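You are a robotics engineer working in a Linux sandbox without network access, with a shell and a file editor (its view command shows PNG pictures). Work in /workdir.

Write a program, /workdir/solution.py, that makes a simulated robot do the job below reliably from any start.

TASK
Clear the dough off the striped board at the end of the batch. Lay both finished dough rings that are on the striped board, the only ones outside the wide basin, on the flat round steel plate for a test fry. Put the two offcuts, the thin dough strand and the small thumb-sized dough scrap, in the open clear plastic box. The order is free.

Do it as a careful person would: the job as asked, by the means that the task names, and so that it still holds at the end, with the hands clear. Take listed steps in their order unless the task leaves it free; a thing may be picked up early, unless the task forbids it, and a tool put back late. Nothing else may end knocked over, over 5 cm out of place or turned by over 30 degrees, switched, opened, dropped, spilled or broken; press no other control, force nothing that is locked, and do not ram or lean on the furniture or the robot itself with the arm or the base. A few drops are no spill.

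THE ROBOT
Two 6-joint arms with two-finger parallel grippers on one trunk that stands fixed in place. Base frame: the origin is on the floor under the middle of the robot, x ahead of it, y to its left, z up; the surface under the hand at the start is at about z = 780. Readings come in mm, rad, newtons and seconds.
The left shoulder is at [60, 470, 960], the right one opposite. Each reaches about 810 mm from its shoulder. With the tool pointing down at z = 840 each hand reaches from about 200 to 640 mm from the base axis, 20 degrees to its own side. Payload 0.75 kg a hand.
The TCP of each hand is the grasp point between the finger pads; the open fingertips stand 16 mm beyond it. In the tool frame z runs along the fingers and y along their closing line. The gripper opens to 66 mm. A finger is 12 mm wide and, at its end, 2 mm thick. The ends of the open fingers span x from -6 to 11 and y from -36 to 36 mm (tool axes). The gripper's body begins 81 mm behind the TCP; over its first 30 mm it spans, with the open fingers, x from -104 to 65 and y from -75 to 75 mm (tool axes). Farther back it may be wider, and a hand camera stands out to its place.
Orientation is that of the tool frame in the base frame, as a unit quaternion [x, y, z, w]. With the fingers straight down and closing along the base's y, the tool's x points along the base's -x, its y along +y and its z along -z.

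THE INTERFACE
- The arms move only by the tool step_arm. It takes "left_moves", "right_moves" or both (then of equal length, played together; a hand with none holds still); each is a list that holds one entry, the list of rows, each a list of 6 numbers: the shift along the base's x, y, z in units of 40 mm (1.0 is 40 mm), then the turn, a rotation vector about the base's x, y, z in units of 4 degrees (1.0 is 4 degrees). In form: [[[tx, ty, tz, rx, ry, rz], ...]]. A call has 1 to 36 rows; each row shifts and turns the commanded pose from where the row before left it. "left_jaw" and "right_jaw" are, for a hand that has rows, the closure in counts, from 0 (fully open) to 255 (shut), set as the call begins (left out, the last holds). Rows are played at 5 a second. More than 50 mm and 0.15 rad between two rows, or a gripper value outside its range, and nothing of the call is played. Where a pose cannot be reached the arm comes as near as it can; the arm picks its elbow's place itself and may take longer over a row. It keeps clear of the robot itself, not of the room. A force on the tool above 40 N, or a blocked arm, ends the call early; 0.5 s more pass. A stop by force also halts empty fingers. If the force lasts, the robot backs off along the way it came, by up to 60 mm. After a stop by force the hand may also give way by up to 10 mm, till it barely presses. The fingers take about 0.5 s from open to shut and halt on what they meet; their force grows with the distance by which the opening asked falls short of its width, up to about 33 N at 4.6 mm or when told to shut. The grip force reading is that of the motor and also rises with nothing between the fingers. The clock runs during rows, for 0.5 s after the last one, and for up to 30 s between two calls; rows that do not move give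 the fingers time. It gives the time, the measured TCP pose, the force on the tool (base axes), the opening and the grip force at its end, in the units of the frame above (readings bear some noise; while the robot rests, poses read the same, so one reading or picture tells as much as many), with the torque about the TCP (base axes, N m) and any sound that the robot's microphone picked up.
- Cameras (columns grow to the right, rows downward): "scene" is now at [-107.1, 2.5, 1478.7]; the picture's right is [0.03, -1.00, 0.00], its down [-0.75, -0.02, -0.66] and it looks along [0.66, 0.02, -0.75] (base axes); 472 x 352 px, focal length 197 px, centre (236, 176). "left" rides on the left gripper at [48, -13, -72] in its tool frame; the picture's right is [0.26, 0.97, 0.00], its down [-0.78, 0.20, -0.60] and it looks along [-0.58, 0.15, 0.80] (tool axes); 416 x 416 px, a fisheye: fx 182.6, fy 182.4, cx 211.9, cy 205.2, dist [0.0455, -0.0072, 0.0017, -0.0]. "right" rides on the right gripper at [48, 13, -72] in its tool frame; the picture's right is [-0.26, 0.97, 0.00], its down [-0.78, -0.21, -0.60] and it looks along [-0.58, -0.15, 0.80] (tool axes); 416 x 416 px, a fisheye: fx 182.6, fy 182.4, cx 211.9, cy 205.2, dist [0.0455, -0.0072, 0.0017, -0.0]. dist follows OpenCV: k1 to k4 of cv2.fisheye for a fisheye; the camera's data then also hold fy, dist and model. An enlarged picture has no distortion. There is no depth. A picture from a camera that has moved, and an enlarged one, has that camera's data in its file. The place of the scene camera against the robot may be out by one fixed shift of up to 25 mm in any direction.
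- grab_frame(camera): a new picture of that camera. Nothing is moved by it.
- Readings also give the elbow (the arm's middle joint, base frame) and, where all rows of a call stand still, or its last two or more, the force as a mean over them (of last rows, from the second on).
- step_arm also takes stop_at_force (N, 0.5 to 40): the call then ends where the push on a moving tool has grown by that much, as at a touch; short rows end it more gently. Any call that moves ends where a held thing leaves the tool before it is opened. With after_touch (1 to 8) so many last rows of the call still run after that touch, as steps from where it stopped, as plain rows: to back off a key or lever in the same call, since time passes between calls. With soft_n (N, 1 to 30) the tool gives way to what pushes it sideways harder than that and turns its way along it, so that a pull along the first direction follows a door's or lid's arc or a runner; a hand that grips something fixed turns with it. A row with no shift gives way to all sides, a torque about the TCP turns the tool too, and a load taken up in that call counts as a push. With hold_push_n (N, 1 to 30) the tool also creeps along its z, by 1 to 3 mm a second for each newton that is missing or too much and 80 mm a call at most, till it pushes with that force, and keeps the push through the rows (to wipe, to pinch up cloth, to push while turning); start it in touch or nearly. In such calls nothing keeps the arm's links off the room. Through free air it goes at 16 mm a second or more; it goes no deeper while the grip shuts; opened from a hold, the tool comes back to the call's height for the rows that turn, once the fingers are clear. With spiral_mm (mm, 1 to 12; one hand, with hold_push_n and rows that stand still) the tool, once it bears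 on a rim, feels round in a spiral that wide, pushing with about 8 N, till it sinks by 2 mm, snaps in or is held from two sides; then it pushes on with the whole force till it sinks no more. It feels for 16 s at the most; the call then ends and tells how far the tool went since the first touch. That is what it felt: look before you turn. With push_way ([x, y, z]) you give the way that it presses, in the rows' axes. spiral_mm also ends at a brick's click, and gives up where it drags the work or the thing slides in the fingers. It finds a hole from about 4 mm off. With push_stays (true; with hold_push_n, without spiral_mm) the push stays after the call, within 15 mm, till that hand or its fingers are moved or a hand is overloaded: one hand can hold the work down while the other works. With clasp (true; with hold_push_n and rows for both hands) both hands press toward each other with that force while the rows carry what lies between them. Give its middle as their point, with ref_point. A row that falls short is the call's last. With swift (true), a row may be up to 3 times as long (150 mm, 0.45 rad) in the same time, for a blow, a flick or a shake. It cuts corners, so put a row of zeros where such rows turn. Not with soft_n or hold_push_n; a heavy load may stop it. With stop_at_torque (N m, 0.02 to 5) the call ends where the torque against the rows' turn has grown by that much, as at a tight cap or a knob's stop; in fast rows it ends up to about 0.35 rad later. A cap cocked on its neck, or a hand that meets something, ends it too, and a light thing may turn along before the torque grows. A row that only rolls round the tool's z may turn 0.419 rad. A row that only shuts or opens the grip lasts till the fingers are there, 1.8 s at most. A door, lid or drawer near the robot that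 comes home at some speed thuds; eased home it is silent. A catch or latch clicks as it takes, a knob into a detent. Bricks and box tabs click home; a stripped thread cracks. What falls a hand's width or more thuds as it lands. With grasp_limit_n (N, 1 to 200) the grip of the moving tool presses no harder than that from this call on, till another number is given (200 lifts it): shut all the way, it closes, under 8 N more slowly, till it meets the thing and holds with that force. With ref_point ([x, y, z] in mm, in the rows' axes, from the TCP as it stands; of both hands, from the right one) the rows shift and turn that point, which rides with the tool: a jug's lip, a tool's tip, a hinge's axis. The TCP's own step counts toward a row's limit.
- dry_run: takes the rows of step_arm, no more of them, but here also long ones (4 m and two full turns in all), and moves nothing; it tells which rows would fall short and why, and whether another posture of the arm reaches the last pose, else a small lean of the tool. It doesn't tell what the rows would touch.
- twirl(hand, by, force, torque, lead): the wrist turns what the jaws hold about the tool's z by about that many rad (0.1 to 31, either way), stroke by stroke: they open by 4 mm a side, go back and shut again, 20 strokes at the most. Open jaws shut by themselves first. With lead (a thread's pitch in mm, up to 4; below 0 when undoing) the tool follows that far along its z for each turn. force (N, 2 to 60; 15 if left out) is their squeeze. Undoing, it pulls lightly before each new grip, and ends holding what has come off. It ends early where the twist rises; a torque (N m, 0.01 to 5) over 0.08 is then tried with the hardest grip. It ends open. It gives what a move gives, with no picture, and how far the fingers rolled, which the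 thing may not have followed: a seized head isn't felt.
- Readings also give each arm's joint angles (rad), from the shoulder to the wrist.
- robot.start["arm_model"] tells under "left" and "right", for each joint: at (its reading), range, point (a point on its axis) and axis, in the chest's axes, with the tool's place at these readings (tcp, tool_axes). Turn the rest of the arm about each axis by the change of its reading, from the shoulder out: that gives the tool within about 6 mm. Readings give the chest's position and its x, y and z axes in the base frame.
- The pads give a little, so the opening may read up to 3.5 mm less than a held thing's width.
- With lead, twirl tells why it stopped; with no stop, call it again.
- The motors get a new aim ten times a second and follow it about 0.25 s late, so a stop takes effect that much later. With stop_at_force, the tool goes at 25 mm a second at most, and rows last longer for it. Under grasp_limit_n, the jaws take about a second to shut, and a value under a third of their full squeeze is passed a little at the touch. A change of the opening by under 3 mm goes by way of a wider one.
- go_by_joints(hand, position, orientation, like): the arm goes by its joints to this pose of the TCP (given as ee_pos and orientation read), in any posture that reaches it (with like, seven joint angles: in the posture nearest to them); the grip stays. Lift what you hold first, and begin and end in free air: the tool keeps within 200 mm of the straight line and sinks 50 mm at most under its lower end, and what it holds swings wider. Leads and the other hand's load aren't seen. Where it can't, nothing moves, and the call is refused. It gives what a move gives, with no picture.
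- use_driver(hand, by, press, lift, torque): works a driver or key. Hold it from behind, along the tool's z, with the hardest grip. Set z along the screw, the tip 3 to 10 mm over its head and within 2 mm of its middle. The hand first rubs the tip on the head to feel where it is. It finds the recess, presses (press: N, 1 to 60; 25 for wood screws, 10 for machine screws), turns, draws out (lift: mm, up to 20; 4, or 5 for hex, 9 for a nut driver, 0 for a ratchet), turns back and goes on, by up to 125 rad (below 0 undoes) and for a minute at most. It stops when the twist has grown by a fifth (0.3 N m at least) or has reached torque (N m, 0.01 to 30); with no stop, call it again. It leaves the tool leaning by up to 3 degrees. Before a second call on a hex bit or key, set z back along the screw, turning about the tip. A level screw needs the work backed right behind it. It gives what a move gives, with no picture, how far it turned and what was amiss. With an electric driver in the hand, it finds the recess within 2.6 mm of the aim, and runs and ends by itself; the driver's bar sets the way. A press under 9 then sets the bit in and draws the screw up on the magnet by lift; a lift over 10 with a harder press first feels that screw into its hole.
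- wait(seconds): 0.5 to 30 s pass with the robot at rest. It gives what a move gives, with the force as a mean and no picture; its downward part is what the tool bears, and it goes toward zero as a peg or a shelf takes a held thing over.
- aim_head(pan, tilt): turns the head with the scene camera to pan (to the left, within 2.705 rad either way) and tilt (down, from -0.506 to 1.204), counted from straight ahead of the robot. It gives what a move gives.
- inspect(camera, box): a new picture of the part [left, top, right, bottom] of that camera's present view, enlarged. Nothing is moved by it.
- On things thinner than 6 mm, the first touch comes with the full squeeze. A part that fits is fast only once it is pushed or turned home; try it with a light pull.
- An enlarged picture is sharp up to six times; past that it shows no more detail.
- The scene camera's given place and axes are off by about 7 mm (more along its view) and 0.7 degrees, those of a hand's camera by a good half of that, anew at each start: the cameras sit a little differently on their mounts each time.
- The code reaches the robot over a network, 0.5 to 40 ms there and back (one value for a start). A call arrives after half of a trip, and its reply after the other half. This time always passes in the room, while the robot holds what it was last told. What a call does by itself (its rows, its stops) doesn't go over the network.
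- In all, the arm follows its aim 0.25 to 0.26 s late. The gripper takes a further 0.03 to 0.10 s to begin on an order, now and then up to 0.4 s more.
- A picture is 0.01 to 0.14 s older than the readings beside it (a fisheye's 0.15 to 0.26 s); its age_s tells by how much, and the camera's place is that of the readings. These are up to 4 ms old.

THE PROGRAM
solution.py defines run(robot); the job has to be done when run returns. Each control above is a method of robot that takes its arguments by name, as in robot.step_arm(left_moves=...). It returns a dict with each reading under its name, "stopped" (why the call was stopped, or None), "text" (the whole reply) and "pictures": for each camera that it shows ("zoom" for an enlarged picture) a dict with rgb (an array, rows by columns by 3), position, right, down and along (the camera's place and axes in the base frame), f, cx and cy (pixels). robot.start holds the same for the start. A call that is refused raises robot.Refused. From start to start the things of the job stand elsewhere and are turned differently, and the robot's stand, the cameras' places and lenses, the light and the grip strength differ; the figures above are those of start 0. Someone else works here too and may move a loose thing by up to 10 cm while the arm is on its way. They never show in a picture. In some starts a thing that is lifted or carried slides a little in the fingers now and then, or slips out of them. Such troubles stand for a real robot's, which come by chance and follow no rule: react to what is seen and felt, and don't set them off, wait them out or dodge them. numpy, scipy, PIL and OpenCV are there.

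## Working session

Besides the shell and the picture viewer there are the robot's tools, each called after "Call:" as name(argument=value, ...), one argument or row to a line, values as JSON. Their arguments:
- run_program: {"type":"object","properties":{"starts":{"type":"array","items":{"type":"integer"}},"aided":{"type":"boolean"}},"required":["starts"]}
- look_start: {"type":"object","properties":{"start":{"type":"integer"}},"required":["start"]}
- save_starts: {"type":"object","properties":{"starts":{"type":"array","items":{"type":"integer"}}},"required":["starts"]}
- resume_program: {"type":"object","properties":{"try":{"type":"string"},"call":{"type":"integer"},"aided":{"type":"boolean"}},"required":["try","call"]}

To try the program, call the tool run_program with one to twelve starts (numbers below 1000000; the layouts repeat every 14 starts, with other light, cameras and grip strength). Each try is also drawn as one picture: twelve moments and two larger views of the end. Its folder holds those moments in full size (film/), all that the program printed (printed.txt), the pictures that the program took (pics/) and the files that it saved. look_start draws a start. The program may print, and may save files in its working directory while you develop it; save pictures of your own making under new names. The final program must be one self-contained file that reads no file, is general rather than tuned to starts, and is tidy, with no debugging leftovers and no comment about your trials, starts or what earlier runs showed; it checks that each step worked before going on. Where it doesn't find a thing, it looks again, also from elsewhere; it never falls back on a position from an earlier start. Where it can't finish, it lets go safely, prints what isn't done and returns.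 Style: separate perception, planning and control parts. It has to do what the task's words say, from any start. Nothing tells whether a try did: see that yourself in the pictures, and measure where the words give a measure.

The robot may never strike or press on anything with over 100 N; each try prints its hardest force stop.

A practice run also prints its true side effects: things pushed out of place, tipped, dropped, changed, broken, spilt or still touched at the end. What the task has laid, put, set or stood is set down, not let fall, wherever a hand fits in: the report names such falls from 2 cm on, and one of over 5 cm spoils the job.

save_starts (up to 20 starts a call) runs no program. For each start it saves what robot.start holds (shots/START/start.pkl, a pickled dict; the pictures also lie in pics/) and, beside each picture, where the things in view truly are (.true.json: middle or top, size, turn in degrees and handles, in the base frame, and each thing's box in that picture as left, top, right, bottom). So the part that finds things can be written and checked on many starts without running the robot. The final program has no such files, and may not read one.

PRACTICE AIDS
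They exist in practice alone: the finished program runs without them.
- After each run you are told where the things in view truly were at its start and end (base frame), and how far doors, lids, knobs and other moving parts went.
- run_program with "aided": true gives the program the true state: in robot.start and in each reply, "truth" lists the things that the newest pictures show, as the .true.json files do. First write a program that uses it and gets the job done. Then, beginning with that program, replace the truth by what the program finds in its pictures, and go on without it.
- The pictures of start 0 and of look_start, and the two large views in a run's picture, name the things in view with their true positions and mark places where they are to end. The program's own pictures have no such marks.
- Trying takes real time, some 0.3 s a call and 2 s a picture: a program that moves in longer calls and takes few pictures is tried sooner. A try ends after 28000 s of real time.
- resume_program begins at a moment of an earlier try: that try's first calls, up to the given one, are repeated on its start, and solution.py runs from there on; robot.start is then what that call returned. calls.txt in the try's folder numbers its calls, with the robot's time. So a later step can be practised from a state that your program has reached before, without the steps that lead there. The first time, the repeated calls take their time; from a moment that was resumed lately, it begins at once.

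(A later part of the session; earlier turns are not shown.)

View /workdir/tmp/o.jpg

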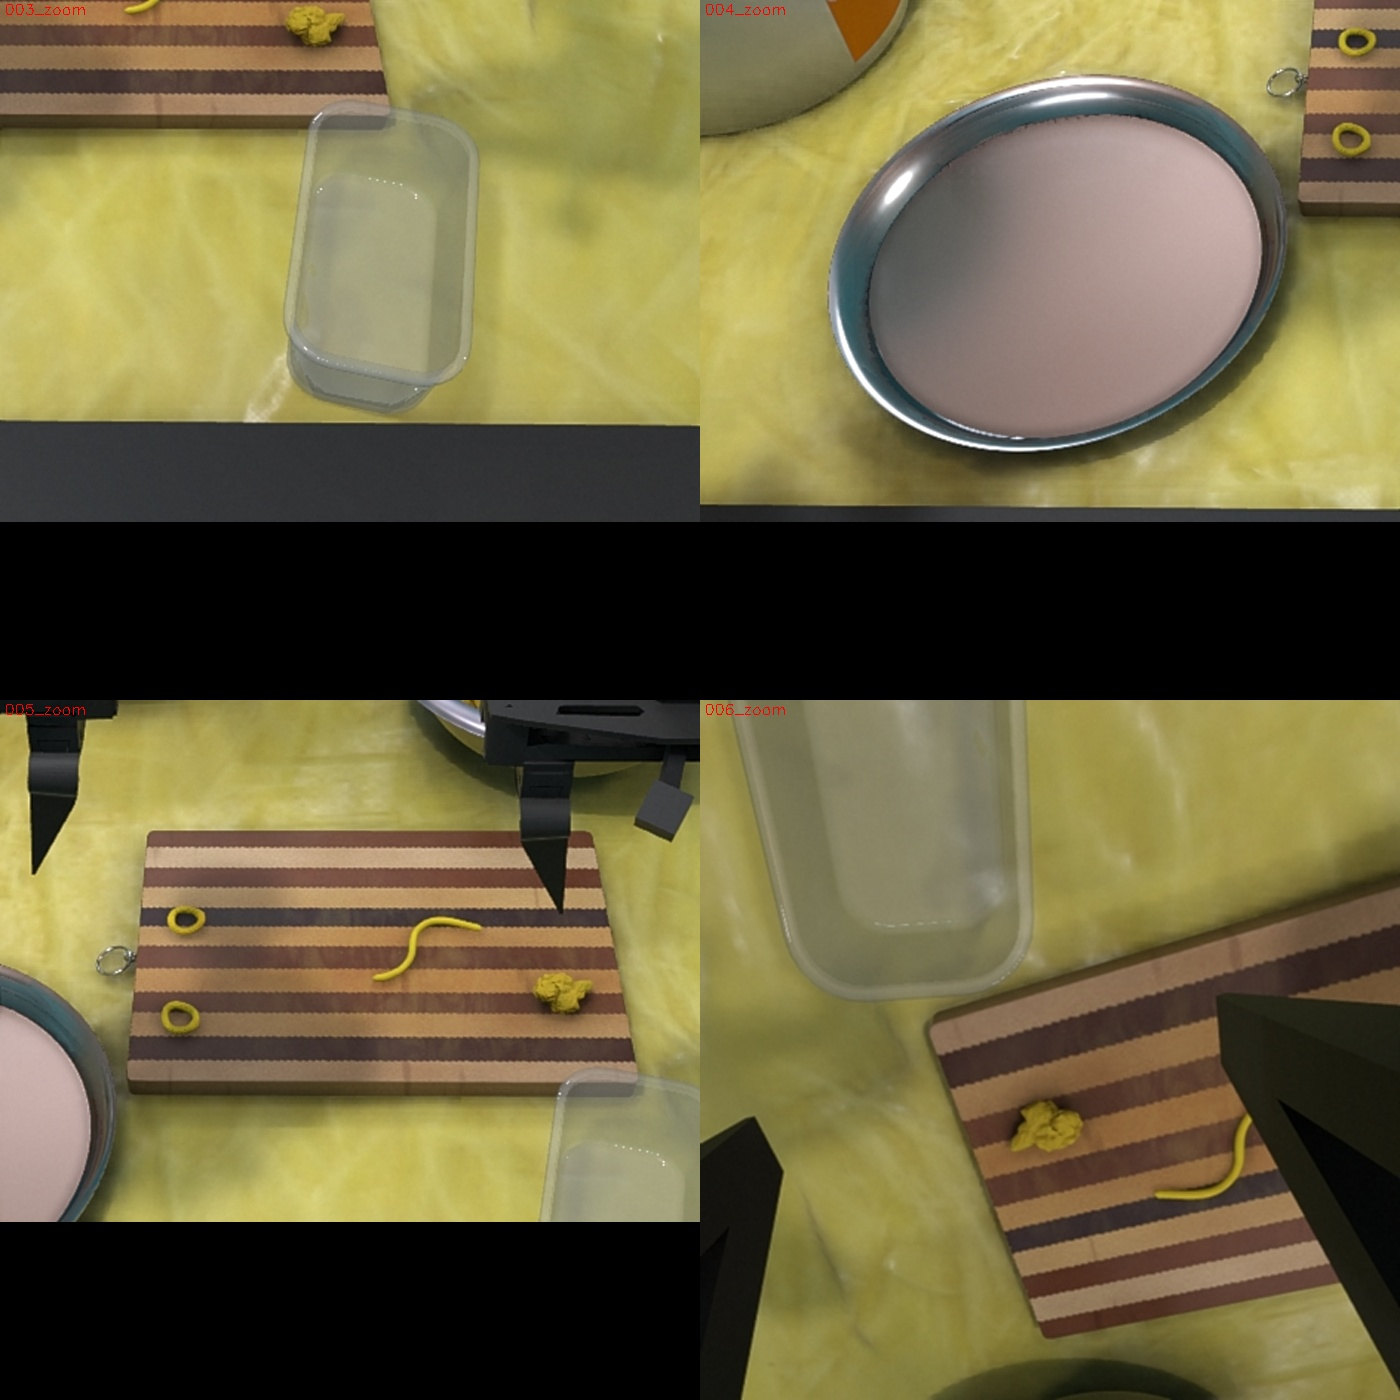

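```bash
cd /workdir; mkdir -p dev; cat > dev/lib0.py <<'E'
import numpy as np, pickle, os
from scipy.spatial.transform import Rotation as Rot
np.set_printoptions(precision=2,suppress=True,linewidth=200)
SH={'left':np.array([60,470,960.]),'right':np.array([60,-470,960.])}
DOWN=np.diag([-1.,1,-1])
def rz(a): return Rot.from_rotvec([0,0,a]).as_matrix()
def ry(a): return Rot.from_rotvec([0,a,0]).as_matrix()
def ori(h,p,tilt,roll=0):
    az=np.arctan2(p[1]-SH[h][1],p[0]-SH[h][0])
    return rz(az)@ry(-np.radians(tilt))@rz(np.radians(roll))@DOWN
LOG=[]
class Arm:
    def __init__(s,robot,h):
        s.robot=robot;s.h=h;s.upd(robot.start);s.cp=s.p.copy();s.cR=s.R.copy()
    def upd(s,r):
        s.r=r;s.p=np.array(r[s.h+'_ee_pos']);s.R=Rot.from_quat(r[s.h+'_orientation']).as_matrix();s.F=np.array(r[s.h+'_wrist_force'])
    def show(s,tag=''):
        r=s.r
        print(tag,s.h[0],'t',r['time_s'],'cmd',s.cp,'err',s.p-s.cp,'rot',np.degrees(Rot.from_matrix(s.R@s.cR.T).as_rotvec()),'F',s.F,r.get(s.h+'_mean force',''),'w',r[s.h+'_width'],r[s.h+'_finger_force'],r['stopped'] or '',[ (k,r[k]) for k in r if 'sound' in k or 'hear' in k] or '')
    def go(s,p,R=None,jaw=None,step=30,hold=0,tag='',**kw):
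        R=s.cR if R is None else R
        d=np.array(p,float)-s.cp;w=np.degrees(Rot.from_matrix(R@s.cR.T).as_rotvec())
        n=int(max(1,np.ceil(np.linalg.norm(d)/step),np.ceil(np.linalg.norm(w)/7)))
        rows=[list(map(float,np.r_[d/n/40,w/n/4]))]*n+[[0.]*6]*hold
        a={s.h+'_moves':[rows]}
        if jaw is not None:a[s.h+'_jaw']=int(jaw)
        s.upd(s.robot.step_arm(**a,**kw));s.cp=np.array(p,float);s.cR=R;s.show(tag);return s.r
    def pic(s,tag,box=None,cam=None):
        cam=cam or s.h
        r=s.robot.inspect(camera=cam,box=box) if box else s.robot.grab_frame(camera=cam)
        p=list(r['pictures'].values())[0]
        LOG.append(dict(tag=tag,h=s.h,cam=cam,pic=p,p=s.p,R=s.R,w=s.r[s.h+'_width'],q=s.r[s.h+'_joint angles'],truth=r.get('truth')))
        pickle.dump(LOG,open('log.pkl','wb'))
        return r
def zoom_box(p,P,half):
    d=np.array(P)-p['position'];u=p['cx']+p['f']*d@p['right']/(d@p['along']);v=p['cy']+p['f']*d@p['down']/(d@p['along'])
    return [int(u-half),int(v-half*.746),int(u+half),int(v+half*.746)]
def things(r,name): return [t for t in r['truth'] if t['name']==name and 'centre' in t]
E
cat dev/lib0.py - > solution.py <<'E'
def run(robot):
    print(os.getcwd())
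    robot.aim_head(pan=0.0,tilt=0.9)
    L=Arm(robot,'left');Rr=Arm(robot,'right')
    r=L.pic('scene',cam='scene');sc=r['pictures']['scene']
    B=np.array(things(r,'striped board')[0]['centre'])
    L.pic('board',zoom_box(sc,B,55),'scene')
    for a,off,tilt in [(Rr,[-42,-70],0),(L,[-20,100],25)]:
        home=a.cp.copy();hR=a.cR.copy()
        a.pic('start')
        P=np.r_[B[:2]+off,796]
        for roll,hh in [(0,150),(40,150),(-40,150),(0,80),(0,40)]:
            R=ori(a.h,P,tilt,roll)
            a.go(P+[0,0,hh]-16*R[:,2],R,hold=2);a.go(a.cp,hold=1);a.pic(f'h{hh}r{roll}')
        for j in [128,200,255,128]:
            a.go(a.cp,jaw=j,hold=2);a.pic(f'j{j}');a.pic(f'zj{j}',[110,80,330,300])
        a.go(P+[0,0,16]-16*R[:,2],hold=2)
        for k in range(16):
            a.go(a.cp-[0,0,2],hold=2,tag='down')
        a.pic('touch');a.pic('touch',zoom_box(sc,P,40),'scene')
        for k in range(12):
            a.go(a.cp+[0,0,2],hold=2,tag='up')
        a.go(a.cp+[0,0,100]);a.go(home,hR)
E
```

```text
(no output)
```

Call:
run_program(
  starts=[1,11],
  aided=true,
)

```text
start 1: the program ran to its end; ended at 115 s after 125 calls; force stops 0; side effects: none; picture: runs/003_start1/film.png
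truly, at the start (base frame, mm): dough ring middle [510.0, 60.0, 798.0]; steel plate top [350.0, 220.0, 784.0], turned -90.0 degrees; dough ring middle [430.0, 60.0, 798.0]; dough strand middle [491.0, -90.0, 798.0]; food box middle [279.0, -181.0, 810.0], turned -13.0 degrees; dough scrap middle [448.0, -171.0, 804.0]; steel plate middle [350.0, 220.0, 792.0], turned -90.0 degrees; striped board middle [490.0, -57.0, 788.0], turned -90.0 degrees; pail lid middle [550.0, 470.0, 1048.0], turned -90.0 degrees; white pail middle [550.0, 470.0, 916.0], turned -90.0 degrees; lid middle [350.0, -520.0, 798.0], turned -90.0 degrees; pail handle middle [486.0, 552.0, 982.0], turned to -0.0 degrees (shut 0.0, open 200.0)
truly, at the end (base frame, mm): steel plate top [350.0, 220.0, 784.0], turned -90.0 degrees; dough ring middle [430.0, 60.0, 798.0]; dough strand middle [491.0, -89.0, 798.0]; food box middle [279.0, -181.0, 810.0], turned -13.0 degrees; dough scrap middle [447.0, -173.0, 804.0]; steel plate middle [350.0, 220.0, 792.0], turned -90.0 degrees; hanging ring middle [487.0, 106.0, 785.0], turned to -0.4 degrees (shut -1.0, open 100.0); striped board middle [490.0, -56.0, 788.0], turned -90.0 degrees; pail lid middle [550.0, 470.0, 1048.0], turned -90.0 degrees; white pail middle [550.0, 470.0, 916.0], turned -90.0 degrees; lid middle [350.0, -520.0, 798.0], turned -90.0 degrees; pail handle middle [486.0, 552.0, 982.0], turned to -0.0 degrees (shut 0.0, open 200.0)
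truly, parts that move: pail handle turns from 0 (shut) to 200 (open) degrees: -0 at the start, -0 to -0 on the way, -0 at the end; hanging ring turns from -1 (shut) to 100 (open) degrees: -0.4 at the start, -0.4 to -0.4 on the way, -0.4 at the end
12.2] w 32.9 0.8  
down l t 94.7 cmd [465.32  47.88 800.5 ] err [ 1.38 -0.68 16.1 ] rot [-1.17 -0.43 -0.28] F [-0.5 -0.4 14.5] [0.03, -0.23, 13.26] w 32.9 0.0  
down l t 95.8 cmd [465.32  47.88 798.5 ] err [ 1.88 -1.08 18.1 ] rot [-1.36 -0.59 -0.29] F [-0.5  0.1 15. ] [-0.08, 0.36, 14.79] w 32.9 0.2  
down l t 96.9 cmd [465.32  47.88 796.5 ] err [ 2.18 -1.18 20.  ] rot [-1.5  -0.65 -0.3 ] F [-5.4  5.  17. ] [-5.08, 5.97, 16.44] w 32.9 0.0  
down l t 98.0 cmd [465.32  47.88 794.5 ] err [ 2.78 -1.88 22.1 ] rot [-1.7  -0.83 -0.35] F [-3.8  4.2 17.7] [-2.76, 3.03, 17.13] w 32.9 0.1  
up l t 99.2 cmd [465.32  47.88 796.5 ] err [ 2.78 -1.88 20.1 ] rot [-1.7  -0.83 -0.35] F [-5.9  6.4 15.6] [-5.69, 5.64, 15.88] w 32.9 0.0  
up l t 100.2 cmd [465.32  47.88 798.5 ] err [ 2.78 -1.88 18.2 ] rot [-1.7  -0.83 -0.35] F [-5.8  5.2 14.1] [-5.62, 5.71, 14.52] w 32.9 0.0  
up l t 101.3 cmd [465.32  47.88 800.5 ] err [ 2.78 -1.88 16.2 ] rot [-1.58 -0.88 -0.43] F [-0.8 -0.6 12.5] [-1.36, 1.09, 12.55] w 32.9 0.1  
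up l t 102.5 cmd [465.32  47.88 802.5 ] err [ 2.68 -1.78 14.3 ] rot [-1.58 -0.88 -0.43] F [-4.   4.  10.1] [-3.98, 4.42, 9.67] w 32.9 0.0  
up l t 103.6 cmd [465.32  47.88 804.5 ] err [ 2.58 -1.78 12.3 ] rot [-1.51 -0.79 -0.54] F [-2.2  2.1  7.4] [-2.39, 2.96, 7.3] w 32.9 0.0  
up l t 104.7 cmd [465.32  47.88 806.5 ] err [ 2.28 -1.58 10.3 ] rot [-1.34 -0.74 -0.63] F [0.1 0.4 6.5] [-0.98, 0.82, 6.33] w 32.9 0.1  
up l t 105.8 cmd [465.32  47.88 808.5 ] err [ 1.58 -1.28  8.3 ] rot [-1.19 -0.68 -0.62] F [ 3.7 -2.4  5.5] [3.14, -2.81, 4.93] w 32.9 0.2  
up l t 106.9 cmd [465.32  47.88 810.5 ] err [ 1.18 -0.78  6.4 ] rot [-1.08 -0.49 -0.74] F [ 2.6 -2.9  4.4] [1.9, -1.51, 4.28] w 32.9 0.0  
up l t 108.0 cmd [465.32  47.88 812.5 ] err [ 0.78 -0.18  4.2 ] rot [-0.84 -0.2  -0.7 ] F [-0.7  0.8  3.8] [-0.9, 0.83, 3.45] w 32.9 0.1  
up l t 109.1 cmd [465.32  47.88 814.5 ] err [0.28 0.32 2.2 ] rot [-0.65 -0.04 -0.7 ] F [-1.2  0.9  1.9] [0.82, -0.14, 2.38] w 32.9 0.0  
up l t 110.2 cmd [465.32  47.88 816.5 ] err [-0.22  1.02  0.2 ] rot [-0.5   0.02 -0.68] F [ 2.7 -3.2  2. ] [2.71, -2.67, 1.8] w 32.9 0.1  
up l t 111.3 cmd [465.32  47.88 818.5 ] err [-0.72  1.12 -1.8 ] rot [-0.28  0.2  -0.74] F [ 2.3 -2.4  1.2] [2.25, -1.34, 1.09] w 32.9 0.0  
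 l t 112.6 cmd [465.32  47.88 918.5 ] err [ -5.42   5.22 -25.2 ] rot [ 1.53  2.51 -0.45] F [-1.6  3.  -9.9]  w 32.9 0.1  
 l t 114.7 cmd [ 327.8  135.  1046.3] err [  2.2  -0.6 -13.6] rot [ 1.49  0.92 -0.23] F [-0.9  2.9 -9.4]  w 32.9 0.1

start 11: the program ran to its end; ended at 121 s after 125 calls; force stops 0; side effects: none; picture: runs/003_start11/film.png
truly, at the start (base frame, mm): dough ring middle [560.0, 10.0, 798.0]; steel plate top [400.0, 170.0, 784.0], turned -90.0 degrees; dough ring middle [480.0, 10.0, 798.0]; dough strand middle [541.0, -140.0, 798.0]; food box middle [319.0, -33.0, 810.0], turned -174.0 degrees; dough scrap middle [498.0, -221.0, 804.0]; pail lid middle [600.0, 420.0, 1048.0], turned -90.0 degrees; pail handle middle [536.0, 502.0, 982.0], turned to -0.0 degrees (shut 0.0, open 200.0); steel plate middle [400.0, 170.0, 792.0], turned -90.0 degrees; white pail middle [600.0, 420.0, 916.0], turned -90.0 degrees; striped board middle [540.0, -107.0, 788.0], turned -90.0 degrees; hanging ring middle [537.0, 55.0, 785.0], turned to -0.4 degrees (shut -1.0, open 100.0); small steel dish middle [774.0, 300.0, 869.0], turned -90.0 degrees; small steel tin lid middle [773.0, 305.0, 846.0], turned -90.0 degrees; bottle cap middle [340.0, 700.0, 1028.0], turned -90.0 degrees; small steel tin middle [773.0, 305.0, 815.0], turned -90.0 degrees
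truly, at the end (base frame, mm): steel plate top [400.0, 170.0, 784.0], turned -90.0 degrees; dough ring middle [479.0, 10.0, 798.0]; dough strand middle [540.0, -139.0, 798.0]; food box middle [319.0, -33.0, 810.0], turned -174.0 degrees; dough scrap middle [501.0, -228.0, 804.0]; pail lid middle [600.0, 420.0, 1048.0], turned -90.0 degrees; steel plate middle [400.0, 170.0, 792.0], turned -90.0 degrees; pail handle middle [536.0, 502.0, 982.0], turned to -0.0 degrees (shut 0.0, open 200.0); white pail middle [600.0, 420.0, 916.0], turned -90.0 degrees; striped board middle [540.0, -106.0, 788.0], turned -90.0 degrees; hanging ring middle [536.0, 55.0, 785.0], turned to -0.4 degrees (shut -1.0, open 100.0); small steel dish middle [774.0, 300.0, 869.0], turned -90.0 degrees; small steel tin lid middle [773.0, 305.0, 846.0], turned -90.0 degrees; small steel tin middle [773.0, 305.0, 815.0], turned -90.0 degrees; green water bottle middle [340.0, 700.0, 907.0], turned -90.0 degrees
truly, parts that move: pail handle turns from 0 (shut) to 200 (open) degrees: -0 at the start, -0 to -0 on the way, -0 at the end; hanging ring turns from -1 (shut) to 100 (open) degrees: -0.4 at the start, -0.4 to -0.4 on the way, -0.4 at the end

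down l t 99.8 cmd [515.31  -2.13 800.5 ] err [ 1.29 -0.97 16.  ] rot [-1.57 -0.74 -0.31] F [-11.7  11.4  13.4] [-8.68, 8.74, 13.28] w 32.9 0.0  
down l t 101.0 cmd [515.31  -2.13 798.5 ] err [ 1.79 -1.47 18.  ] rot [-1.71 -0.8  -0.32] F [-8.   7.9 14.4] [-8.02, 8.04, 14.43] w 32.9 0.0  
down l t 102.1 cmd [515.31  -2.13 796.5 ] err [ 2.29 -1.77 19.9 ] rot [-1.81 -1.03 -0.35] F [-8.4  8.2 14.6] [-8.4, 8.33, 15.3] w 32.9 0.0  
down l t 103.3 cmd [515.31  -2.13 794.5 ] err [ 2.99 -2.57 21.9 ] rot [-1.96 -1.09 -0.36] F [ 2.7 -3.  16. ] [2.98, -3.13, 15.48] w 32.9 0.1  
up l t 104.6 cmd [515.31  -2.13 796.5 ] err [ 2.99 -2.57 20.  ] rot [-1.96 -1.09 -0.36] F [-12.6  11.6  12.5] [-10.4, 10.79, 13.77] w 32.9 0.1  
up l t 105.7 cmd [515.31  -2.13 798.5 ] err [ 2.89 -2.57 17.9 ] rot [-1.9  -1.24 -0.33] F [ 0.6 -1.  14. ] [-0.39, -0.17, 13.38] w 32.9 0.0  
up l t 106.9 cmd [515.31  -2.13 800.5 ] err [ 2.89 -2.47 16.  ] rot [-1.89 -1.27 -0.48] F [-1.1 -1.1 11.1] [-0.25, -0.36, 10.82] w 32.8 0.0  
up l t 108.0 cmd [515.31  -2.13 802.5 ] err [ 2.89 -2.47 14.  ] rot [-1.89 -1.27 -0.48] F [ 0.9 -1.   9.1] [-0.24, -0.72, 9.82] w 32.9 0.1  
up l t 109.2 cmd [515.31  -2.13 804.5 ] err [ 2.69 -2.47 12.1 ] rot [-1.8  -1.18 -0.69] F [ 0.8 -1.7  7.1] [0.74, -1.49, 7.99] w 32.9 0.2  
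up l t 110.3 cmd [515.31  -2.13 806.5 ] err [ 2.49 -2.17 10.  ] rot [-1.65 -1.13 -0.68] F [ 3.  -3.   6.8] [2.61, -2.81, 7.13] w 32.9 0.1  
up l t 111.5 cmd [515.31  -2.13 808.5 ] err [ 1.79 -1.57  8.1 ] rot [-1.45 -0.94 -0.63] F [-1.6  0.8  5.4] [-0.75, 1.28, 5.96] w 32.9 0.0  
up l t 112.6 cmd [515.31  -2.13 810.5 ] err [ 1.39 -1.17  6.1 ] rot [-1.41 -0.84 -0.64] F [-3.   3.8  4.8] [1.2, -1.24, 5.74] w 32.9 0.1  
up l t 113.8 cmd [515.31  -2.13 812.5 ] err [ 0.99 -0.67  4.1 ] rot [-1.22 -0.68 -0.64] F [ 2.1 -1.6  4.9] [1.99, -1.46, 5.01] w 32.9 0.1  
up l t 114.9 cmd [515.31  -2.13 814.5 ] err [-0.11  0.63  2.1 ] rot [-0.77 -0.2  -0.55] F [-8.4  9.   2.5] [-7.64, 8.72, 4.33] w 33.0 0.1  
up l t 116.1 cmd [515.31  -2.13 816.5 ] err [-0.21  0.73  0.1 ] rot [-0.77 -0.2  -0.55] F [-0.6  1.1  3.5] [-1.18, 1.21, 3.67] w 33.0 0.0  
up l t 117.2 cmd [515.31  -2.13 818.5 ] err [-0.51  1.03 -1.9 ] rot [-0.56 -0.05 -0.65] F [ 0.6 -0.5  3. ] [0.22, -0.26, 2.72] w 33.0 0.0  
 l t 118.6 cmd [515.31  -2.13 918.5 ] err [ -3.41   4.53 -31.9 ] rot [ 1.45  2.27 -0.7 ] F [-0.8 -0.3 -7.9]  w 33.0 0.0  
 l t 121.3 cmd [ 401.8  279.9 1026.9] err [ 2.7 -2.4 -5.3] rot [ 0.11  0.12 -0.46] F [14.  -8.2  1.9]  w 33.0 0.0
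```

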